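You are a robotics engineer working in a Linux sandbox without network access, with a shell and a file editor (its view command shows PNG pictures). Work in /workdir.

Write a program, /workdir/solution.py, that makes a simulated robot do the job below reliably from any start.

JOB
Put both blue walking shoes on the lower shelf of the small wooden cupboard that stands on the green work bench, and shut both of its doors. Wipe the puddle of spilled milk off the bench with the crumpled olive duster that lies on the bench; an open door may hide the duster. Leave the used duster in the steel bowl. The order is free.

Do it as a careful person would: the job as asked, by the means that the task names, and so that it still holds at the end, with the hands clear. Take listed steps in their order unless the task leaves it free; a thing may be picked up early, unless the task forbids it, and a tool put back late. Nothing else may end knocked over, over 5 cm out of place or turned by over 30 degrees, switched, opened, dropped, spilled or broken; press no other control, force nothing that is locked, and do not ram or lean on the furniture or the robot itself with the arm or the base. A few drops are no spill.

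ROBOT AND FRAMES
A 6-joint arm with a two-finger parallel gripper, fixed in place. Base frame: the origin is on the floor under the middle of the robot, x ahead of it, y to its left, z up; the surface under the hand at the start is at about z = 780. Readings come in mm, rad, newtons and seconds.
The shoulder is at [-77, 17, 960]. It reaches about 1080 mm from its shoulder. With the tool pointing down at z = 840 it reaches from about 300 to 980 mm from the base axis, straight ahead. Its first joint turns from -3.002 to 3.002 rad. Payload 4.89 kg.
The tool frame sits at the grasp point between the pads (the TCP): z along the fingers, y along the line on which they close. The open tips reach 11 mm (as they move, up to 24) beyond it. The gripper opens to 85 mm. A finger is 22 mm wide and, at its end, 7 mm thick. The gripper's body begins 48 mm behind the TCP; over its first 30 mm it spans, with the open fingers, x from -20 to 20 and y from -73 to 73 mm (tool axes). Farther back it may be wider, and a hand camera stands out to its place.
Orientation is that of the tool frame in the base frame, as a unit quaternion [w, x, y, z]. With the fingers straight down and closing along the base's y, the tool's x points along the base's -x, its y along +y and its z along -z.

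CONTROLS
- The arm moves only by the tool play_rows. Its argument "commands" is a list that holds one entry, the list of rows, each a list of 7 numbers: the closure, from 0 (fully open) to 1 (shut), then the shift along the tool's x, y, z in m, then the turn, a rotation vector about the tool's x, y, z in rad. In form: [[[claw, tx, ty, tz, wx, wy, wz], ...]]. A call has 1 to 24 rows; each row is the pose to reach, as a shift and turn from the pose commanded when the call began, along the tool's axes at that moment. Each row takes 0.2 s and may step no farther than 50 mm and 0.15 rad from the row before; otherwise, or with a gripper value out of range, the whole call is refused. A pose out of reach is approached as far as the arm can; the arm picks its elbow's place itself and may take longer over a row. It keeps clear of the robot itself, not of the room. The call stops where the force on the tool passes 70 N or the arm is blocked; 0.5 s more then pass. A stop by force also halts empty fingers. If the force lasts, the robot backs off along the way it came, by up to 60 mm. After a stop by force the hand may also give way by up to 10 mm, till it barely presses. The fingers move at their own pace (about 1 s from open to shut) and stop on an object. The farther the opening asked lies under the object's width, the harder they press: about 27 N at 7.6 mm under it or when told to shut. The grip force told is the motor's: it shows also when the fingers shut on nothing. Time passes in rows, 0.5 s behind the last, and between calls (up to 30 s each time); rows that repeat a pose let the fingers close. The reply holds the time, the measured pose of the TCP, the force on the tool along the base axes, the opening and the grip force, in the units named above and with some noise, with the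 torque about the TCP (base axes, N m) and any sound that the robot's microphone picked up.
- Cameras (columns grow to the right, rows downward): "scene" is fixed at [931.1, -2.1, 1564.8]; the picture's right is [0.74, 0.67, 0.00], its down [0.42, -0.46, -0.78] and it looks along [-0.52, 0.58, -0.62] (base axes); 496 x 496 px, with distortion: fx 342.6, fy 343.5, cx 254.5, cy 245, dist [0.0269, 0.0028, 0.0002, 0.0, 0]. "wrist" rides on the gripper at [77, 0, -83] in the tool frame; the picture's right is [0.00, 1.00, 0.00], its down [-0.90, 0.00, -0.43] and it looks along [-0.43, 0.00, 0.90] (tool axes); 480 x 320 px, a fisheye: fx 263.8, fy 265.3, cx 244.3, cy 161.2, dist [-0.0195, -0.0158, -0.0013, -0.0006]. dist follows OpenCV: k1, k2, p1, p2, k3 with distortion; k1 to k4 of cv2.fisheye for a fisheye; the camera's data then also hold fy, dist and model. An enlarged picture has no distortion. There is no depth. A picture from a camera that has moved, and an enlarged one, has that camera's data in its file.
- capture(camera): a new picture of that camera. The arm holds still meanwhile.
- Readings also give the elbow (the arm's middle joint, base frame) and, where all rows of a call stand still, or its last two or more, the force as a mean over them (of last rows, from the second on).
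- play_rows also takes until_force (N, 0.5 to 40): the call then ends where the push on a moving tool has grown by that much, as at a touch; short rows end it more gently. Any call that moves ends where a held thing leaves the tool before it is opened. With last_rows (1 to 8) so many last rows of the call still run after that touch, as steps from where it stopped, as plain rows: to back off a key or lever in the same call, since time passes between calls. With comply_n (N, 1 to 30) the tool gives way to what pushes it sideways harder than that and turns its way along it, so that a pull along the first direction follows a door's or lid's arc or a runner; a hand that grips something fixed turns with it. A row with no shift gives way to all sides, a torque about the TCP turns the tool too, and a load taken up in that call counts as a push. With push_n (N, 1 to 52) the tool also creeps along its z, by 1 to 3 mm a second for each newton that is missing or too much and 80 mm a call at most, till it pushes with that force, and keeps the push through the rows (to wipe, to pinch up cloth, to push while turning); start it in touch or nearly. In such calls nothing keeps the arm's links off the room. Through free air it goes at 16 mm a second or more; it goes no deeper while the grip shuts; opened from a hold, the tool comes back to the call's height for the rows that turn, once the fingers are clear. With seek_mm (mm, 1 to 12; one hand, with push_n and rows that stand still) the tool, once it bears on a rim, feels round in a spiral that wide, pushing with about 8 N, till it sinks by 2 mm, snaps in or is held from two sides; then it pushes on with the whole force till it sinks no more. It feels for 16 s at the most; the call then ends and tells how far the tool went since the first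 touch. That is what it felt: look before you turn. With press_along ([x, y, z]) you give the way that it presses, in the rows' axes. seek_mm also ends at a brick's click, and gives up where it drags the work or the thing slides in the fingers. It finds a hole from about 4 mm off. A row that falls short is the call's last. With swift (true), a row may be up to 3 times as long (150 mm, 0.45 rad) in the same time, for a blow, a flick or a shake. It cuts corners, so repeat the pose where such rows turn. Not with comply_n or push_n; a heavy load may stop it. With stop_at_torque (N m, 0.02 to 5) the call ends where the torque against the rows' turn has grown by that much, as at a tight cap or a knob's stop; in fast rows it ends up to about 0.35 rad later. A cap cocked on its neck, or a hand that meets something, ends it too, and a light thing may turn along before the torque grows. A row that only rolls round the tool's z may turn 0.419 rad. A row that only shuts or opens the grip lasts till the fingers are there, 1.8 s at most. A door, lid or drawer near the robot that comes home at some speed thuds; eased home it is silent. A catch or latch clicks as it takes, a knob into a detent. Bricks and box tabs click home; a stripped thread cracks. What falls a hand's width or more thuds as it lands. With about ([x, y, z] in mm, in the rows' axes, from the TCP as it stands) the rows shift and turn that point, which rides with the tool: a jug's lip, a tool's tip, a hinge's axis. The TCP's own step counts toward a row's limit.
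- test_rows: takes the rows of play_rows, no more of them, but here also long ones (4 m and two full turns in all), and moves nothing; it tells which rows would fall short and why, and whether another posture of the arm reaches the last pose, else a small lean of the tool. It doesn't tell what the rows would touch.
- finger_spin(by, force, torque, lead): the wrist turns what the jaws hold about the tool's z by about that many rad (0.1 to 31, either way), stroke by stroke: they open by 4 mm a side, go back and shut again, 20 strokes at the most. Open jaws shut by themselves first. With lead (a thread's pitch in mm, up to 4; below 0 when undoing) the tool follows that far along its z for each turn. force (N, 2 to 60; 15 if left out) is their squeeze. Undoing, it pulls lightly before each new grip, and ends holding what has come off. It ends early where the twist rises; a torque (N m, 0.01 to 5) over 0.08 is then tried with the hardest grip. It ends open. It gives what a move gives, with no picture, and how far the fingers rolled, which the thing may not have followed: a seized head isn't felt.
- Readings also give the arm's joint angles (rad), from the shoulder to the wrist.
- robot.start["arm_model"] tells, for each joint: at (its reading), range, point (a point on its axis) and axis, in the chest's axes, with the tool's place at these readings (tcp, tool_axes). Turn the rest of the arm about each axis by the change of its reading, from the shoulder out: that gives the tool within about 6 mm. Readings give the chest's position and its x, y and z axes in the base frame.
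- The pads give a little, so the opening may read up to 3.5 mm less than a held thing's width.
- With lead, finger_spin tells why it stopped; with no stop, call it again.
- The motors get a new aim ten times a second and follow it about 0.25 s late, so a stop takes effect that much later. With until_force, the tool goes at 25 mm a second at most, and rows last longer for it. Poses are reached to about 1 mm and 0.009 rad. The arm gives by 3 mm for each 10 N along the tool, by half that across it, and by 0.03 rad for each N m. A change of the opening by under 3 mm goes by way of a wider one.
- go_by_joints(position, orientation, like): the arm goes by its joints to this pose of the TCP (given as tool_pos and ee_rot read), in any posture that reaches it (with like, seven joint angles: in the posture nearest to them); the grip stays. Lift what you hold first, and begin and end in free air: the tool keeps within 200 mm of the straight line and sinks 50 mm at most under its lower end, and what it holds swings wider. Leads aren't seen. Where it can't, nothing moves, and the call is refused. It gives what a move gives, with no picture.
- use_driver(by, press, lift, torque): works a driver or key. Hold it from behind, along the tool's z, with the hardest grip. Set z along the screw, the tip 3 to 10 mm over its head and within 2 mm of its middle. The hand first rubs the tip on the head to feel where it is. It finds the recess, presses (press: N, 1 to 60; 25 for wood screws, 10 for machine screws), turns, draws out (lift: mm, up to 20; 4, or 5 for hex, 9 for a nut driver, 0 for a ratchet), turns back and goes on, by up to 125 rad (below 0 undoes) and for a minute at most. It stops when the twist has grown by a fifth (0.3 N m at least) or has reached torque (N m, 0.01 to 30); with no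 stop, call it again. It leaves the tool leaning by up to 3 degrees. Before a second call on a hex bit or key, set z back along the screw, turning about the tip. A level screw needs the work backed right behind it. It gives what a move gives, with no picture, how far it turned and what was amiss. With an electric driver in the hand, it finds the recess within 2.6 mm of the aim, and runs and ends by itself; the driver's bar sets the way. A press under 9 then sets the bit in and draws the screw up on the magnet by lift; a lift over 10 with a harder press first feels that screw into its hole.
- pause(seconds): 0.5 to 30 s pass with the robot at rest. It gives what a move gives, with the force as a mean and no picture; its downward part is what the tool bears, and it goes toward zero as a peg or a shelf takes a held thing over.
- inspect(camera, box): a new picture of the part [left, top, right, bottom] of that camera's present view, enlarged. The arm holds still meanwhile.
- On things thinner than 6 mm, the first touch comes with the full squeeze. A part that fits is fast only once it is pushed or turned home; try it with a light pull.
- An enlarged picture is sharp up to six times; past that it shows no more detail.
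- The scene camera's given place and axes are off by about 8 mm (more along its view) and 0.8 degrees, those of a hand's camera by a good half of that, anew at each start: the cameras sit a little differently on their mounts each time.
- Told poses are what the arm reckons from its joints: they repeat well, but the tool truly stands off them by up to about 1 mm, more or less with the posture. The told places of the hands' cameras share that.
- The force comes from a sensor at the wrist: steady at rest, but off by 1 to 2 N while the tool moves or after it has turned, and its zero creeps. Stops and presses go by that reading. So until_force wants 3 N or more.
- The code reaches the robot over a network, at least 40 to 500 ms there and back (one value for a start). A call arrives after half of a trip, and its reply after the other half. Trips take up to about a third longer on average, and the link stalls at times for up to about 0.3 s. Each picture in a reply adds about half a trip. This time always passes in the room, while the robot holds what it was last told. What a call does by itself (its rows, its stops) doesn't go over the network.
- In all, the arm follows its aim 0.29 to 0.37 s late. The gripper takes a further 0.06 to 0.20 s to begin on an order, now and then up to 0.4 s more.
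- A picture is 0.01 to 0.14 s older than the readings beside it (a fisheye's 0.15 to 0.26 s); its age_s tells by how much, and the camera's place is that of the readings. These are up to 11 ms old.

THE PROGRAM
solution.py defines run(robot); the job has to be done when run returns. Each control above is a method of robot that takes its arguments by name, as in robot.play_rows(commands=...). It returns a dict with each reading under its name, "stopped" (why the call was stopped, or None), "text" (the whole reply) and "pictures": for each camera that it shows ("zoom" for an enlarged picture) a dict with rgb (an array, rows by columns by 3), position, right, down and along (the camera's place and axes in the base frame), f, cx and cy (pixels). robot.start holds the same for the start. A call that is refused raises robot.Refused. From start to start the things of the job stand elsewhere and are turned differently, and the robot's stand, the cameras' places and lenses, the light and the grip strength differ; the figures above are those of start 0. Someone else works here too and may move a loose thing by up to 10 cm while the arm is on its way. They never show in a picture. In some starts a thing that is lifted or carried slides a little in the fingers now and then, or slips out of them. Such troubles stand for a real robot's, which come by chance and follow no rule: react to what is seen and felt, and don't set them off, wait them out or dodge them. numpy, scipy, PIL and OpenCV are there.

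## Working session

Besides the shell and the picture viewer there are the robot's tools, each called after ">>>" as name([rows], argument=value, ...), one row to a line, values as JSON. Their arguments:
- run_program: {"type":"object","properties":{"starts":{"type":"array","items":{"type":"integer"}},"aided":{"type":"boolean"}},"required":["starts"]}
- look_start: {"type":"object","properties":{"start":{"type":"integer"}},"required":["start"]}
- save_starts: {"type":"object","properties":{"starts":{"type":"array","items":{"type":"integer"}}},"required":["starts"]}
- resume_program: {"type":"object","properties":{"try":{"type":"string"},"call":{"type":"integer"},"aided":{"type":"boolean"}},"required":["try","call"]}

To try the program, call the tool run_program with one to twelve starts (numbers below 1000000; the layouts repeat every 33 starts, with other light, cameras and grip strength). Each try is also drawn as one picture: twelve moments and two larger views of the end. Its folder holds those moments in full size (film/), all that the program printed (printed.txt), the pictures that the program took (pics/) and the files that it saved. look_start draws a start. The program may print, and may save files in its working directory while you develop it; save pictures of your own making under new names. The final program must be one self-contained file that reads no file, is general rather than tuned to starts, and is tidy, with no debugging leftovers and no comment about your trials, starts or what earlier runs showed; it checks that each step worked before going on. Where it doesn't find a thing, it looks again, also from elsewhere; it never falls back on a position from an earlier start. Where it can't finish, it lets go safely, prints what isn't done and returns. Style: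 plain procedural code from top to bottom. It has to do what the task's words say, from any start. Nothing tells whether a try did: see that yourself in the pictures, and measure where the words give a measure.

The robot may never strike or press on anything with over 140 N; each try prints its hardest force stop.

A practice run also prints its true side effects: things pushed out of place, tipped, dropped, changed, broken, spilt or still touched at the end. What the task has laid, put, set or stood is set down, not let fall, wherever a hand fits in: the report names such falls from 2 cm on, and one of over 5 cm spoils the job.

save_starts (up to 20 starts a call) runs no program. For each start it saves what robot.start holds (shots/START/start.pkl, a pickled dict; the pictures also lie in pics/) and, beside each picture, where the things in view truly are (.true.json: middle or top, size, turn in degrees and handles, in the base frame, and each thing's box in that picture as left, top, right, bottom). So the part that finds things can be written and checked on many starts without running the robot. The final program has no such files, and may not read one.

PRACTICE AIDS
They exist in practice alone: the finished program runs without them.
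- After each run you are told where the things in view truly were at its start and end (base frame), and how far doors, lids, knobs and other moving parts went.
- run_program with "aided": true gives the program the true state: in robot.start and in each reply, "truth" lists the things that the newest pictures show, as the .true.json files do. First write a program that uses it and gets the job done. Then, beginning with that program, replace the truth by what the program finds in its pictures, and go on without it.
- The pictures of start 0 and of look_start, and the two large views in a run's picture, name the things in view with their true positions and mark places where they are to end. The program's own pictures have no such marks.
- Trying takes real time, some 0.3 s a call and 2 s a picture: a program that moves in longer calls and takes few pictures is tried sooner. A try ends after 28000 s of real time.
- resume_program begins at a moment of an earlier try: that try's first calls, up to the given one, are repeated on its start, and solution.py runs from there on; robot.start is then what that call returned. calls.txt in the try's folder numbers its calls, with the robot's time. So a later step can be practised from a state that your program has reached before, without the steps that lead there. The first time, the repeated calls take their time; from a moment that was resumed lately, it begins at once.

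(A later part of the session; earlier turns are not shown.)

>>> run_program(starts=[15,30,20,1,8,16,24,31])

```text
start 15: the program ran to its end; ended at 482 s after 183 calls; force stops 0; side effects: none; picture: runs/013_start15/film.png
truly, at the start (base frame, mm): walking shoe middle [530.0, -56.0, 819.0], turned 152.0 degrees; small cupboard lower shelf top [925.0, -180.0, 798.0], turned -90.0 degrees; walking shoe middle [231.0, -117.0, 819.0], turned 91.0 degrees; left small cupboard door middle [594.0, 102.0, 1002.0], turned to 95.0 degrees (shut 0.0, open 112.0); right small cupboard door middle [595.0, -427.0, 1002.0], turned to 80.0 degrees (shut 0.0, open 112.0); olive duster middle [556.0, 234.0, 793.0], its own corners [[618.0, 296.0, 781.0], [499.0, 275.0, 782.0], [499.0, 205.0, 782.0], [620.0, 199.0, 782.0]], 36% lying open; steel water bowl middle [323.0, 327.0, 813.0], turned 143.0 degrees; yellow buffing cloth middle [922.0, -241.0, 1245.0], its own corners [[822.0, -137.0, 1241.0], [820.0, -357.0, 1242.0], [1043.0, -335.0, 1241.0], [1017.0, -118.0, 1241.0]], 83% lying open; leather shoe middle [938.0, -263.0, 1069.0], turned -180.0 degrees; leather shoe middle [932.0, -367.0, 1069.0], turned 180.0 degrees
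truly, at the end (base frame, mm): left small cupboard door middle [724.0, -41.0, 1002.0], turned to -0.0 degrees (shut 0.0, open 112.0); right small cupboard door middle [724.0, -319.0, 1002.0], turned to -0.0 degrees (shut 0.0, open 112.0); olive duster middle [317.0, 332.0, 804.0], its own corners [[321.0, 322.0, 788.0], [289.0, 325.0, 789.0], [284.0, 303.0, 788.0], [346.0, 359.0, 789.0]], 24% lying open; steel water bowl middle [323.0, 327.0, 813.0], turned 143.0 degrees; school shoe middle [571.0, 375.0, 815.0], turned 4.0 degrees; school shoe middle [569.0, 485.0, 815.0], turned 4.0 degrees
truly, parts that move: left small cupboard door turns from 0 (shut) to 112 (open) degrees: 95 at the start, -0 to 95 on the way, -0 at the end; right small cupboard door turns from 0 (shut) to 112 (open) degrees: 80 at the start, -0 to 80 on the way, -0 at the end; right bench drawer slides from 0 (shut) to 330 (open) mm: 0 at the start, 0 to 0 on the way, 0 at the end; surface cleaner bottle trigger turns from 0 (shut) to 20 (open) degrees: -0 at the start, -0 to -0 on the way, -0 at the end; left bench drawer slides from 0 (shut) to 330 (open) mm: 0 at the start, 0 to 0 on the way, 0 at the end

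start 30: the program ran to its end; ended at 432 s after 157 calls; force stops 0; side effects: none; picture: runs/013_start30/film.png
truly, at the start (base frame, mm): walking shoe middle [558.0, 164.0, 819.0], turned 74.0 degrees; small cupboard lower shelf top [925.0, 20.0, 798.0], turned -90.0 degrees; walking shoe middle [451.0, -114.0, 819.0], turned -24.0 degrees; left small cupboard door middle [594.0, 302.0, 1002.0], turned to 95.0 degrees (shut 0.0, open 112.0); right small cupboard door middle [595.0, -228.0, 1002.0], turned to 80.0 degrees (shut 0.0, open 112.0); olive duster middle [556.0, 434.0, 793.0], its own corners [[618.0, 496.0, 781.0], [500.0, 475.0, 782.0], [499.0, 404.0, 782.0], [620.0, 398.0, 782.0]], 36% lying open; steel water bowl middle [284.0, 570.0, 813.0], turned 13.0 degrees; yellow buffing cloth middle [922.0, -41.0, 1245.0], its own corners [[823.0, 63.0, 1241.0], [820.0, -158.0, 1242.0], [1043.0, -135.0, 1241.0], [1017.0, 81.0, 1241.0]], 83% lying open; leather shoe middle [938.0, -64.0, 1069.0], turned 180.0 degrees; leather shoe middle [932.0, -167.0, 1069.0], turned 180.0 degrees
truly, at the end (base frame, mm): left small cupboard door middle [724.0, 159.0, 1002.0], turned to -0.0 degrees (shut 0.0, open 112.0); right small cupboard door middle [724.0, -119.0, 1002.0], turned to -0.0 degrees (shut 0.0, open 112.0); olive duster middle [280.0, 558.0, 805.0], its own corners [[300.0, 548.0, 789.0], [236.0, 568.0, 788.0], [265.0, 559.0, 788.0], [329.0, 552.0, 789.0]], 19% lying open; steel water bowl middle [284.0, 570.0, 813.0], turned 13.0 degrees; school shoe middle [571.0, 575.0, 815.0], turned 4.0 degrees; school shoe middle [569.0, 685.0, 815.0], turned 4.0 degrees
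truly, parts that move: left small cupboard door turns from 0 (shut) to 112 (open) degrees: 95 at the start, -0 to 95 on the way, -0 at the end; right small cupboard door turns from 0 (shut) to 112 (open) degrees: 80 at the start, -0 to 80 on the way, -0 at the end; right bench drawer slides from 0 (shut) to 330 (open) mm: 0 at the start, 0 to 0 on the way, 0 at the end; middle bench drawer slides from 0 (shut) to 330 (open) mm: 0 at the start, 0 to 0 on the way, 0 at the end; surface cleaner bottle trigger turns from 0 (shut) to 20 (open) degrees: -0 at the start, -0 to -0 on the way, -0 at the end; left bench drawer slides from 0 (shut) to 330 (open) mm: 0 at the start, 0 to 0 on the way, 0 at the end

start 20: the program ran to its end; ended at 494 s after 165 calls; force stops 0; side effects: none; picture: runs/013_start20/film.png
truly, at the start (base frame, mm): walking shoe middle [270.0, -404.0, 819.0], turned 128.0 degrees; small cupboard lower shelf top [668.0, -923.0, 798.0], turned -135.0 degrees; walking shoe middle [311.0, -668.0, 819.0], turned -53.0 degrees; left small cupboard door middle [633.0, -489.0, 1002.0], turned to 95.0 degrees (shut 0.0, open 112.0); right small cupboard door middle [260.0, -864.0, 1002.0], turned to 80.0 degrees (shut 0.0, open 112.0); olive duster middle [700.0, -369.0, 793.0], its own corners [[788.0, -369.0, 781.0], [689.0, -300.0, 782.0], [639.0, -349.0, 782.0], [720.0, -439.0, 782.0]], 36% lying open; steel water bowl middle [489.0, -189.0, 813.0], turned -130.0 degrees
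truly, at the end (base frame, mm): left small cupboard door middle [624.0, -682.0, 1002.0], turned to -0.0 degrees (shut 0.0, open 112.0); right small cupboard door middle [428.0, -879.0, 1002.0], turned to -0.0 degrees (shut 0.0, open 112.0); olive duster middle [478.0, -191.0, 804.0], its own corners [[465.0, -229.0, 790.0], [442.0, -184.0, 788.0], [468.0, -149.0, 795.0], [514.0, -220.0, 788.0]], 18% lying open; steel water bowl middle [489.0, -189.0, 813.0], turned -130.0 degrees; school shoe middle [810.0, -280.0, 815.0], turned -41.0 degrees
truly, parts that move: left small cupboard door turns from 0 (shut) to 112 (open) degrees: 95 at the start, -0 to 95 on the way, -0 at the end; right small cupboard door turns from 0 (shut) to 112 (open) degrees: 80 at the start, -0 to 80 on the way, -0 at the end; surface cleaner bottle trigger turns from 0 (shut) to 20 (open) degrees: -0 at the start, -0 to -0 on the way, -0 at the end

start 1: the program ran to its end; ended at 493 s after 176 calls; force stops 0; side effects: none; picture: runs/013_start1/film.png
truly, at the start (base frame, mm): walking shoe middle [708.0, -87.0, 819.0], turned 28.0 degrees; small cupboard lower shelf top [1205.0, 315.0, 798.0], turned -45.0 degrees; walking shoe middle [1001.0, -334.0, 819.0], turned -23.0 degrees; left small cupboard door middle [772.0, 280.0, 1002.0], turned to 95.0 degrees (shut 0.0, open 112.0); right small cupboard door middle [1147.0, -93.0, 1002.0], turned to 80.0 degrees (shut 0.0, open 112.0); olive duster middle [652.0, 347.0, 793.0], its own corners [[652.0, 434.0, 781.0], [583.0, 335.0, 782.0], [632.0, 285.0, 782.0], [722.0, 367.0, 782.0]], 36% lying open; steel water bowl middle [405.0, 272.0, 813.0], turned -122.0 degrees
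truly, at the end (base frame, mm): left small cupboard door middle [965.0, 271.0, 1002.0], turned to -0.0 degrees (shut 0.0, open 112.0); right small cupboard door middle [1162.0, 75.0, 1002.0], turned to -0.0 degrees (shut 0.0, open 112.0); olive duster middle [406.0, 266.0, 805.0], its own corners [[431.0, 269.0, 788.0], [424.0, 235.0, 801.0], [413.0, 232.0, 788.0], [419.0, 312.0, 788.0]], 21% lying open; steel water bowl middle [405.0, 272.0, 813.0], turned -122.0 degrees; school shoe middle [562.0, 457.0, 815.0], turned 49.0 degrees; school shoe middle [484.0, 533.0, 815.0], turned 49.0 degrees
truly, parts that move: left small cupboard door turns from 0 (shut) to 112 (open) degrees: 95 at the start, -0 to 95 on the way, -0 at the end; right small cupboard door turns from 0 (shut) to 112 (open) degrees: 80 at the start, -0 to 80 on the way, -0 at the end; middle bench drawer slides from 0 (shut) to 330 (open) mm: 0 at the start, 0 to 0 on the way, 0 at the end; right bench drawer slides from 0 (shut) to 330 (open) mm: 0 at the start, 0 to 0 on the way, 0 at the end; left bench drawer slides from 0 (shut) to 330 (open) mm: 0 at the start, 0 to 0 on the way, 0 at the end

start 8: the program ran to its end; ended at 466 s after 167 calls; force stops 1, the hardest at 70 N; side effects: none; picture: runs/013_start8/film.png
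truly, at the start (base frame, mm): walking shoe middle [577.0, 265.0, 819.0], turned 135.0 degrees; small cupboard lower shelf top [852.0, 739.0, 798.0], turned -45.0 degrees; walking shoe middle [521.0, 120.0, 819.0], turned -31.0 degrees; left small cupboard door middle [419.0, 704.0, 1002.0], turned to 95.0 degrees (shut 0.0, open 112.0); right small cupboard door middle [794.0, 331.0, 1002.0], turned to 80.0 degrees (shut 0.0, open 112.0); olive duster middle [298.0, 771.0, 793.0], its own corners [[298.0, 858.0, 781.0], [230.0, 759.0, 782.0], [279.0, 709.0, 782.0], [369.0, 791.0, 782.0]], 36% lying open; steel water bowl middle [112.0, 636.0, 813.0], turned -130.0 degrees
truly, at the end (base frame, mm): left small cupboard door middle [611.0, 695.0, 1002.0], turned to -0.0 degrees (shut 0.0, open 112.0); right small cupboard door middle [808.0, 498.0, 1002.0], turned to -0.0 degrees (shut 0.0, open 112.0); olive duster middle [116.0, 629.0, 803.0], its own corners [[60.0, 655.0, 796.0], [127.0, 587.0, 802.0], [147.0, 603.0, 790.0], [130.0, 669.0, 790.0]], 23% lying open; steel water bowl middle [112.0, 636.0, 813.0], turned -130.0 degrees
truly, parts that move: left small cupboard door turns from 0 (shut) to 112 (open) degrees: 95 at the start, -0 to 95 on the way, -0 at the end; right small cupboard door turns from 0 (shut) to 112 (open) degrees: 80 at the start, -0 to 80 on the way, -0 at the end; right bench drawer slides from 0 (shut) to 330 (open) mm: 0 at the start, 0 to 0 on the way, 0 at the end; middle bench drawer slides from 0 (shut) to 330 (open) mm: 0 at the start, 0 to 0 on the way, 0 at the end; surface cleaner bottle trigger turns from 0 (shut) to 20 (open) degrees: -0 at the start, -0 to -0 on the way, -0 at the end; left bench drawer slides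 from 0 (shut) to 330 (open) mm: 0 at the start, 0 to 0 on the way, 0 at the end

start 16: the program ran to its end; ended at 501 s after 210 calls; force stops 0; side effects: none; picture: runs/013_start16/film.png
truly, at the start (base frame, mm): walking shoe middle [384.0, 96.0, 819.0], turned 166.0 degrees; small cupboard lower shelf top [1025.0, 20.0, 798.0], turned -90.0 degrees; walking shoe middle [561.0, -43.0, 819.0], turned 178.0 degrees; left small cupboard door middle [694.0, 302.0, 1002.0], turned to 95.0 degrees (shut 0.0, open 112.0); right small cupboard door middle [695.0, -227.0, 1002.0], turned to 80.0 degrees (shut 0.0, open 112.0); olive duster middle [656.0, 434.0, 793.0], its own corners [[718.0, 496.0, 781.0], [599.0, 475.0, 782.0], [599.0, 405.0, 782.0], [720.0, 399.0, 782.0]], 36% lying open; steel water bowl middle [427.0, 444.0, 813.0], turned -151.0 degrees; sole brush middle [600.0, -380.0, 797.0], turned -70.0 degrees
truly, at the end (base frame, mm): left small cupboard door middle [824.0, 159.0, 1002.0], turned to -0.0 degrees (shut 0.0, open 112.0); right small cupboard door middle [824.0, -119.0, 1002.0], turned to -0.0 degrees (shut 0.0, open 112.0); olive duster middle [419.0, 435.0, 804.0], its own corners [[442.0, 426.0, 789.0], [391.0, 475.0, 790.0], [379.0, 418.0, 795.0], [474.0, 433.0, 793.0]], 18% lying open; steel water bowl middle [427.0, 444.0, 813.0], turned -151.0 degrees; school shoe middle [671.0, 575.0, 815.0], turned 4.0 degrees
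truly, parts that move: left small cupboard door turns from 0 (shut) to 112 (open) degrees: 95 at the start, -0 to 95 on the way, -0 at the end; right small cupboard door turns from 0 (shut) to 112 (open) degrees: 80 at the start, -0 to 80 on the way, -0 at the end; right bench drawer slides from 0 (shut) to 330 (open) mm: 0 at the start, 0 to 0 on the way, 0 at the end; middle bench drawer slides from 0 (shut) to 330 (open) mm: 0 at the start, 0 to 0 on the way, 0 at the end; surface cleaner bottle trigger turns from 0 (shut) to 20 (open) degrees: -0 at the start, -0 to -0 on the way, -0 at the end

start 24: the program ran to its end; ended at 545 s after 223 calls; force stops 0; side effects: none; picture: runs/013_start24/film.png
truly, at the start (base frame, mm): walking shoe middle [756.0, 111.0, 819.0], turned -177.0 degrees; small cupboard lower shelf top [1175.0, -30.0, 798.0], turned -90.0 degrees; walking shoe middle [665.0, -188.0, 819.0], turned -104.0 degrees; left small cupboard door middle [844.0, 252.0, 1002.0], turned to 95.0 degrees (shut 0.0, open 112.0); right small cupboard door middle [845.0, -277.0, 1002.0], turned to 80.0 degrees (shut 0.0, open 112.0); olive duster middle [806.0, 384.0, 793.0], its own corners [[868.0, 446.0, 781.0], [749.0, 425.0, 782.0], [749.0, 355.0, 782.0], [870.0, 349.0, 782.0]], 36% lying open; steel water bowl middle [547.0, 375.0, 813.0], turned -9.0 degrees
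truly, at the end (base frame, mm): left small cupboard door middle [974.0, 109.0, 1002.0], turned to -0.0 degrees (shut 0.0, open 112.0); right small cupboard door middle [974.0, -169.0, 1002.0], turned to -0.0 degrees (shut 0.0, open 112.0); olive duster middle [543.0, 371.0, 804.0], its own corners [[552.0, 339.0, 793.0], [499.0, 378.0, 790.0], [514.0, 347.0, 796.0], [601.0, 381.0, 795.0]], 22% lying open; steel water bowl middle [547.0, 375.0, 813.0], turned -9.0 degrees; school shoe middle [821.0, 525.0, 815.0], turned 4.0 degrees
truly, parts that move: left small cupboard door turns from 0 (shut) to 112 (open) degrees: 95 at the start, -0 to 95 on the way, -0 at the end; right small cupboard door turns from 0 (shut) to 112 (open) degrees: 80 at the start, -0 to 80 on the way, -0 at the end; right bench drawer slides from 0 (shut) to 330 (open) mm: 0 at the start, 0 to 0 on the way, 0 at the end; middle bench drawer slides from 0 (shut) to 330 (open) mm: 0 at the start, 0 to 0 on the way, 0 at the end; surface cleaner bottle trigger turns from 0 (shut) to 20 (open) degrees: -0 at the start, -0 to -0 on the way, -0 at the end; left bench drawer slides from 0 (shut) to 330 (open) mm: 0 at the start, 0 to 0 on the way, 0 at the end

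start 31: the program ran to its end; ended at 678 s after 224 calls; force stops 0; side effects: none; picture: runs/013_start31/film.png
truly, at the start (base frame, mm): walking shoe middle [757.0, -21.0, 819.0], turned 45.0 degrees; walking shoe middle [894.0, -168.0, 819.0], turned -42.0 degrees; left small cupboard door middle [772.0, 280.0, 1002.0], turned to 95.0 degrees (shut 0.0, open 112.0); right small cupboard door middle [1147.0, -93.0, 1002.0], turned to 80.0 degrees (shut 0.0, open 112.0); olive duster middle [652.0, 347.0, 793.0], its own corners [[652.0, 434.0, 781.0], [583.0, 335.0, 782.0], [632.0, 285.0, 782.0], [722.0, 367.0, 782.0]], 36% lying open; steel water bowl middle [484.0, 212.0, 813.0], turned 122.0 degrees
truly, at the end (base frame, mm): left small cupboard door middle [965.0, 271.0, 1002.0], turned to -0.0 degrees (shut 0.0, open 112.0); right small cupboard door middle [1162.0, 75.0, 1002.0], turned to -0.0 degrees (shut 0.0, open 112.0); olive duster middle [485.0, 211.0, 803.0], its own corners [[449.0, 198.0, 795.0], [509.0, 171.0, 788.0], [514.0, 215.0, 788.0], [456.0, 240.0, 789.0]], 24% lying open; steel water bowl middle [484.0, 212.0, 813.0], turned 122.0 degrees; school shoe middle [562.0, 457.0, 815.0], turned 49.0 degrees; school shoe middle [484.0, 533.0, 815.0], turned 49.0 degrees
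truly, parts that move: left small cupboard door turns from 0 (shut) to 112 (open) degrees: 95 at the start, -0 to 95 on the way, -0 at the end; right small cupboard door turns from 0 (shut) to 112 (open) degrees: 80 at the start, -0 to 80 on the way, -0 at the end; right bench drawer slides from 0 (shut) to 330 (open) mm: 0 at the start, 0 to 0 on the way, 0 at the end; middle bench drawer slides from 0 (shut) to 330 (open) mm: 0 at the start, 0 to 0 on the way, 0 at the end; surface cleaner bottle trigger turns from 0 (shut) to 20 (open) degrees: -0 at the start, -0 to -0 on the way, -0 at the end; left bench drawer slides from 0 (shut) to 330 (open) mm: 0 at the start, 0 to 0 on the way, 0 at the end
Not done: wiping up the milk
```

```bash
cd /workdir; for s in 31 8; do echo == $s; grep -v "door\|tip\|click\|survey\|hover" runs/013_start$s/log.txt | cut -c1-150 | sed 's/stopped in row//'; done; for s in 15 30 20 1 16 24; do echo == $s; grep "carried\|milk\|pinched\|rub\|in bowl\|failed\|left the\|thud" runs/013_start$s/log.txt | cut -c1-120; done
```

```text
== 31
[40|77] shoes [ -80.5 -356.5   88.6] [ 118.1 -362.1  363.8]
[40|77] move [ -80.5 -356.5   88.6] (-38, 0, 44, 28, 0, 85) [-130.   77.   90.] 2
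[81|140] carried True [-129.5   76.9   89.9] 67.6 67.6
[84|146]    ! [-129.4   38.9  842.7   89.8   28.3] w 67.6 [-0.3, 0.1, -0.7]  10: TOUCH 
[101|172] shoes [-127.2   77.8   90.2] [ 119.1 -364.5  362.3]
[132|218] shoes [-128.   177.1   89.6] [ 118.5 -364.8  362.3]
[132|218] move [ 118.5 -364.8  362.3] (-38, 0, 44, 28, 0, 85) [-24.8  40.1  83. ] 3
[171|279] carried True [-24.9  39.8  83.1] 68.4 68.4
[173|283]    ! [-28.8   2.6 843.3  83.2  28.4] w 68.4 [-0.8, 0.2, -0.8]  9: TOUCH 
[186|303] shoes [-129.5  177.3   90.3] [-24.9  40.1  82.6]
[207|333] shoes [-128.5  176.8   89.6] [ -8.7 176.7  83.5]
[283|453] puddle [-241.3 -382.5] 214 bowl [-437.5 -382.5]
[288|460] down [45.  0.] 24.65
[291|465] duster [-414.7 -160.2] [-416.9 -161.8]
[303|589] pinched 5.2
[303|589] down [30.  0.] 24.83
[310|779]    ! [-226.  -384.5  808.8   30.     0. ] w 5.2 [0.3, -1.1, 1.8]  5: TOUCH 
[310|779] rub [-237.5 -385. ] 808.8 269
[379|2308] milk (375, array([-270.7, -410.7]))
[379|2308] down [345. -10.] 17.22
[387|2445]    ! [-258.1 -409.4  810.4  -14.6  -10. ] w 3.6 [0.2, -0.1, 2.2]  5: TOUCH 
[387|2445] rub [-270. -410.] 810.4 231
[448|3408] milk (372, array([-271. , -409.7]))
[448|3409] down [  0. -10.] 16.97
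[456|3480]    ! [-257.9 -407.5  808.     0.1   -9.9] w 3.6 [-0.1, -1.3, 1.5]  5: TOUCH 
[456|3480] rub [-270.  -407.5] 808.0 231
[517|4025] milk (15, array([-338.8, -398.8]))
[517|4025] down [345. -10.] 17.26
[526|4081]    ! [-319.9 -401.   808.   -15.1  -10.2] w 3.6 [-1.1, -0.1, 1.4]  5: TOUCH 
[526|4081] rub [-340. -400.] 808.0 60
[550|4230] milk (15, array([-338.8, -368.8]))
[550|4230] down [180.  10.] 17.0
[558|4284]    ! [-317.3 -371.8  807.4  179.9    9.9] w 3.6 [-0.1, 1.0, 0.7]  6: TOUCH 
[558|4284] rub [-340.  -372.5] 807.4 67
[586|4482] milk (338, array([-187.3, -396.9]))
[586|4483] down [345.   0.] 28.0
[592|4527]    ! [-178.  -400.2  808.2  -15.1    0.2] w 3.6 [-0.1, 0.4, 0.9]  6: TOUCH 
[592|4527] rub [-190. -400.] 808.2 209
[654|4991] milk (471, array([-211.7, -394.3]))
[658|5016] bowl [-442.5 -382.5]
[658|5016] down [150.   0.] 33.93
[678|5103] in bowl [-437.5 -382.5] 0.64 0.0
== 8
[36|70] shoes [ 142.3 -329.1  178.7] [ 203.  -472.9   13.9]
[36|71] move [ 203.  -472.9   13.9] (-38, 0, 44, 28, 0, 85) [-85.  77.  90.] 3
[86|161] carried True [-84.6  77.   89.9] 68.5 68.5
[88|166]    ! [-84.6  39.  843.1  90.   28.6] w 68.5 [0.6, -0.1, -1.7]  9: TOUCH 
[103|191] shoes [-85.   77.6  90. ] [ 142.2 -329.1  179. ]
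[131|237] shoes [-76.2 176.5  85.7] [ 142.4 -329.1  179. ]
[131|240] move [ 142.4 -329.1  179. ] (-35, 0, 36, 0, 0, 85) [  60. -160.  120.] 3
[160|285] carried True [  60.3 -160.1  120. ] 67.9 67.9
[163|292]    ! [  78.  -190.6  817.6  120.     0.2] w 67.9 [-0.2, 0.1, -1.6]  14: TOUCH 
[179|319] shoes [-79.  176.8  88.1] [  65.1 -162.3  120.5]
[179|320] move [  65.1 -162.3  120.5] (-38, 0, 44, 28, 0, 85) [35.2 76.1 83. ] 3
[211|366] carried True [35.8 75.4 82.6] 67.6 67.6
[213|371]    ! [ 31.3  38.3 843.7  82.6  28. ] w 67.6 [0.3, 0.4, -1.5]  8: TOUCH 
[223|386] shoes [-77.4 176.7  87.1] [36.8 76.4 84.5]
[244|414] shoes [-76.8 175.7  86.5] [ 47.2 174.7  83.2]
[328|553] puddle [-239.7 -381.5] 213 bowl [-452.5 -392.5]
[340|570] down [300.   0.] 22.72
[346|580] duster [-412.8 -160.8] [-414.3 -158.8]
[359|744] pinched 4.0
[359|744] down [300.   0.] 26.06
[366|935]    ! [-225.7 -384.   807.2  -59.8    0.2] w 4.3 [-0.2, -0.4, 2.2]  6: TOUCH 
[366|935] rub [-237.5 -385. ] 807.2 269
[439|2601] milk (0, '')
[443|2660] bowl [-452.5 -392.5]
[443|2660] down [315.   0.] 33.93
[465|2944] in bowl [-452.5 -392.5] 0.49 0.0
== 15
[55|105] carried True [-100.5 -159.8 -210. ] 67.2 67.2
[104|185] carried True [-145.3   77.6   90.2] 67.6 67.6
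[183|313] carried True [-9.2 41.  89.8] 67.6 67.6
[319|652] pinched 4.0
[325|793] rub [-237.5 -382.5] 808.4 266
[392|2409] milk (151, array([-275.4, -373.6]))
[398|2520] rub [-280.  -392.5] 812.5 231
[460|3584] milk (0, '')
[482|3715] in bowl [-502.5 -402.5] 0.53 0.0
== 30
[72|128] carried True [-55.5  77.5  90.1] 67.5 67.2
[177|294] carried True [-160.5   64.9   96.9] 67.5 67.5
[324|669] pinched 4.5
[331|875] rub [-237.5 -387.5] 807.7 278
[405|2553] milk (0, '')
[432|2891] in bowl [-547.5 -437.5] 0.57 0.0
== 20
[76|144] carried True [-160.8   76.8   90. ] 67.6 67.6
[165|289] carried True [-25.1  76.9  89.9] 67.2 67.2
[316|717] pinched 4.4
[324|930] rub [-237.5 -382.5] 808.9 266
[395|2707] milk (259, array([-249.9, -417.1]))
[403|2815] rub [-245.  -427.5] 810.1 231
[466|3671] milk (0, '')
[493|3904] in bowl [-387.5 -442.5] 0.52 0.0
== 1
[116|204] carried True [-130.    88.7   90.1] 67.6 67.6
[211|357] carried True [-25.9  51.7  83. ] 67.6 67.6
[345|694] pinched 3.9
[351|840] rub [-232.5 -385. ] 807.0 269
[421|2467] milk (110, array([-280.8, -462.2]))
[428|2579] rub [-287.5 -460. ] 807.2 144
[469|3299] milk (0, '')
[493|3531] in bowl [-532.5 -397.5] 0.6 0.0
== 16
[59|113] carried False [ 11.3 -79.1  21.3] 67.7 53.3
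[92|172] carried True [-55.5  77.   89.9] 67.3 67.3
[168|307] carried True [-140.9 -160.  -239.4] 67.3 53.3
[213|380] carried True [-160.    76.    96.9] 68.0 68.0
[337|802] pinched 5.0
[345|1043] rub [-240.  -382.5] 808.3 282
[414|2633] milk (260, array([-224.6, -394.6]))
[420|2718] rub [-215.  -392.5] 807.7 231
[480|3646] milk (0, '')
[501|3766] in bowl [-427.5 -397.5] 0.46 0.0
== 24
[56|101] carried False [  79.3 -257.3  -17.3] 68.4 52.4
[92|161] carried True [-70.1  77.   90.1] 68.4 67.2
[162|275] carried True [-141.  -159.6   59.9] 67.2 67.2
[210|343] carried False [ -86.9 -121.6   65. ] 67.6 50.8
[258|415] carried True [-175.    89.1   89.8] 68.0 67.2
[380|799] pinched 4.4
[386|982] rub [-232.5 -385. ] 807.9 288
[458|2638] milk (224, array([-229. , -399.2]))
[464|2792] rub [-227.5 -400. ] 807.6 231
[523|3680] milk (0, '')
[545|3809] in bowl [-397.5 -427.5] 0.55 0.0
```

```bash
cd /workdir && ls && ls runs | tail -20 && wc -l parts/* && grep -n "70 N" -B6 -A4 runs/013_start8/log.txt | cut -c1-260
```

```text
parts
pics
runs
shots
solution.py
start0
tmp
009_start3
010_start3
011_start0
011_start10
011_start12
011_start15
012_start0
012_start12
012_start15
012_start20
012_start27
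012_start30
013_start1
013_start15
013_start16
013_start20
013_start24
013_start30
013_start31
013_start8
  423 parts/p1.py
  215 parts/p2a.py
  193 parts/p2b.py
  228 parts/p3.py
  263 parts/p4.py
  150 parts/p5.py
   28 parts/p9.py
 1500 total
16-[211|366] carried True [35.8 75.4 82.6] 67.6 67.6
17-[213|371]    ! [ 31.3  38.3 843.7  82.6  28. ] w 67.6 [0.3, 0.4, -1.5] stopped in row 8: TOUCH 
18-[223|386] shoes [-77.4 176.7  87.1] [36.8 76.4 84.5]
19-[244|414] shoes [-76.8 175.7  86.5] [ 47.2 174.7  83.2]
20-[251|425] doors {-1: np.float64(95.0), 1: np.float64(80.0)}
21-[251|425] door -1 95.0 [[  50.   90.   55. 1100.  248.]] 14.46
22:[280|474]    ! [ -22.5  -35.3 1112.3   89.9   55.2] w 2.5 [-0.1, 0.0, 0.0] stopped in row 4: the force on the tool passed its limit at 70 N (the readings are from after the stop) click
23-[280|474] tip [ -22.5  -17.3 1099.8]
24-[287|487] doors {-1: np.float64(0.0), 1: np.float64(80.0)}
25-[287|487] door 1 80.0 [[ 120.   90.   55. 1100.  248.]] 15.86
26-[310|524]    ! [  21.9  -35.2 1112.8   90.1   54.2] w 0.0 [-0.8, 0.7, 0.0] stopped in row 21: TOUCH click
```

```bash
cd /workdir && cat parts/p5*.py parts/p9*.py tmp/debug.py
```

```text
# ---------------------------------------------------------------- the duster

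HANGING = np.array([[0.0, 0.0, 70.0, 65.0]])     # a ball in the tool frame round the held duster
OVER_BENCH, OVER_BOWL = BENCH + 165, BOWL_RIM + 160


def pointing_down(points, solids, opening):
    """The heading and tilt with which the hand, pointing about down, has room at all the points."""
    ways = grid(np.arange(0, 360, 15), (0, -10, 10, -20, 20))
    poses = [unwound(np.column_stack([np.tile(point, (len(ways), 1)), ways])) for point in points]
    room = np.min([clearance(each, solids, opening, tips=False) for each in poses], 0)
    cost = 0.03 * apart(poses[0], hand_now()) + 2 * abs(ways[:, 1]) - 4 * np.minimum(room, 24)
    note("down", ways[cost.argmin()], room[cost.argmin()])
    return ways[cost.argmin()]


def move_to_height(height, step=42.0, **options):
    pose = hand_now()
    pose[2] = height
    return follow(pose, step, **options)


def holds_something():
    return state["opening"] == 0 and width_now() > 0.8


def take_duster():
    """Pinch the duster up by its middle, unless it is held. Tells whether the fingers hold it."""
    for _ in range(6):
        if holds_something():
            return True
        set_opening(OPEN)
        cells = locate(find_duster)
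        if cells is None:
            return False
        middle = middle_of(cells)
        way = pointing_down([[*middle, BENCH + 190], [*middle, BENCH + 15]],
                            room_solids() + state["litter"], OPEN)
        if not travel([*middle, BENCH + 190, *way]):
            continue
        cells = find_duster([snap()])
        note("duster", middle, cells is not None and middle_of(cells))
        if cells is None or np.linalg.norm(middle_of(cells) - middle) > 25:
            continue
        if follow([*middle_of(cells), BENCH + 90, *way]) and move_to_height(BENCH + 15, 12, until_force=12):
            move_to_height(BENCH + 26)
            set_opening(0)
        move_to_height(OVER_BENCH, 25)
        note("pinched", width_now())
    return holds_something()


def spiral(middle, radius, rounds):
    """Points that wind from a middle out to a radius and back, so many times, clear of the bowl."""
    turns = (radius - 12) / 20 + 0.8
    done, points = 0.0, []
    while done < 2 * turns * rounds:
        out = min(12 + 20 * (turns - abs(done % (2 * turns) - turns)), radius)
        points.append(middle + out * toward(360 * done)[:2])
        done += 12 / (2 * np.pi * out)
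    if state["bowl"] is not None:
        away = np.array(points) - state["bowl"]
        far = np.linalg.norm(away, axis=1, keepdims=True)
        points = state["bowl"] + away * np.maximum((BOWL_RADIUS + 35) / far, 1)
    return np.maximum(points, [-np.inf, state["bench_front"] + 40])


def rub(cells, rounds):
    """Press the duster on the bench and rub it over the cells. Tells whether that went well."""
    middle = (cells.min(0) + cells.max(0)) / 2
    points = spiral(middle, np.clip(np.linalg.norm(cells - middle, axis=1).max() + 8, 30, 80), rounds)
    places = [[*points[0], OVER_BENCH]] + [[*point, BENCH + 26] for point in points[::3]]
    way = pointing_down(places, room_solids(), 0)
    if not (travel([*places[0], *way], HANGING) and holds_something()):
        return False
    move_to_height(BENCH + 45, 30)
    move_to_height(BENCH + 15, 6, until_force=4)
    height, down = hand_now()[2], -UP @ tool_now()[1]
    note("rub", middle, height, len(points))
    done = height < BENCH + 42 and holds_something() and \
        play([[*point, height, *way] for point in points], push_n=4, press_along=down.tolist())
    move_to_height(OVER_BENCH, 30)
    return done and holds_something()


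def wipe_puddle():
    """Wipe, look, and wipe again where milk is left. Tells whether the bench is seen clean."""
    set_opening(OPEN)
    locate_bowl()
    puddle = locate(find_puddle)
    if puddle is None:
        return False
    note("puddle", middle_of(puddle), len(puddle), "bowl", state["bowl"])
    milk, rounds = puddle, 2
    for attempt in range(6):
        if not take_duster():
            return False
        if milk is None or rub(milk, rounds):
            view = look_at([*middle_of(puddle), BENCH], 380, hand_now()[3] + 40 * attempt, BENCH + 200, HANGING)
            milk, rounds = find_smears([view], puddle), 1
            note("milk", milk is not None and (len(milk), middle_of(milk) if len(milk) else ""))
            if milk is not None and len(milk) < 2:
                return True
    return False


def let_go():
    """Open the fingers a little, and lift the hand off what they held."""
    set_opening(min(width_now() + 40, OPEN))
    move_to_height(OVER_BOWL, 15)
    set_opening(OPEN)


def lies_in_bowl():
    """Look whether the duster lies in the bowl, with no part of it hanging out."""
    for _ in range(3):
        views = [look_at([*state["bowl"], BENCH + 20], 430, lowest=BENCH + 230)]
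        bowl = find_bowl(views)
        if bowl is not None:
            olive = top_view(views, [views[0]["olive"] & ~views[0]["wood"]], BOWL_RIM - 20)[0]
            far = np.linalg.norm(CELLS - bowl, axis=2)
            hanging = (olive > 0.5) & (abs(far - BOWL_RADIUS - 30) < 20) & bare_bench()
            note("in bowl", bowl, olive[far < 55].mean(), area_of(hanging))
            if olive[far < 55].mean() > 0.12 and area_of(hanging) < 1000:
                return True
    return False


def stow_duster():
    """Lay the duster on the bowl's bottom. Tells whether it is seen to lie there."""
    for _ in range(5):
        if not (take_duster() and locate_bowl(HANGING)):
            return False
        bowl = state["bowl"]
        note("bowl", bowl)
        beside = [solid for solid in room_solids() if solid[7] != BOWL_RIM]
        way = pointing_down([[*bowl, OVER_BOWL], [*bowl, BENCH + 30]], beside, 45)
        if not (travel([*bowl, OVER_BOWL, *way], HANGING) and holds_something()):
            continue
        move_to_height(BOWL_RIM + 45, 12)
        move_to_height(BENCH + 36, 8, until_force=4)
        if hand_now()[2] > BENCH + 50:
            move_to_height(OVER_BOWL, 20)
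            continue
        let_go()
        if lies_in_bowl():
            return True
    return False


# ---------------------------------------------------------------- the job

def run(robot):
    start = robot.start
    state.update(robot=robot, reading=start, opening=OPEN, arm=measure_arm(start), mount=np.zeros(6),
                 origin=np.zeros(3), yaw=0.0, surveyed=False, doors={}, bench_front=-500.0, bowl=None,
                 shoes=[], litter=[], failed=[], green={}, random=np.random.default_rng(0))
    shelved = shut = wiped = stowed = False
    try:
        if find_cupboard(start) and survey(start):
            note("survey", state["origin"], state["yaw"], *state["doors"].values(), state["mount"][:3], np.degrees(state["mount"][3:]), state["bench_front"], state["shoes"], state["bowl"], len(state["litter"]))
            if state["bowl"] is None:
                locate_bowl()
            shelved = shelve_shoes()
            shut = shelved and shut_doors()
            wiped = wipe_puddle()
            stowed = stow_duster()
    except robot.Refused as refusal:
        print("The robot refused a call:", refusal)
    if holds_something():
        move_to_height(BENCH + 26, 8, until_force=4)
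        let_go()
    for done, step in ((shelved, "putting both shoes on the lower shelf"), (shut, "shutting both doors"),
                       (wiped, "wiping up the milk"), (stowed, "leaving the duster in the bowl")):
        if not done:
            print("Not done:", step)


# DEBUG
import time as _time
np.set_printoptions(precision=1, suppress=True, linewidth=220)
_log = open('log.txt', 'w')
_t0 = _time.time()
def note(*a):
    print("[%.0f|%.0f]" % (state["reading"]["time_s"], _time.time() - _t0), *[round(float(x), 2) if isinstance(x, (float, np.floating)) else x for x in a], flush=True, file=_log)
def keep(reading):
    state["reading"] = reading
    if reading["stopped"] or reading.get("heard"):
        note("   !", hand_now(), "w", reading["width"], reading["contact_force"], (reading["stopped"] or "").replace("the force on the tool changed by as much as was asked", "TOUCH").split(";")[0][:130], reading.get("heard") or "")
    return reading
_travel = travel
def travel(goal, load=None):
    ok = _travel(goal, load)
    if not ok: note("   travel failed", goal, hand_now())
    return ok
```

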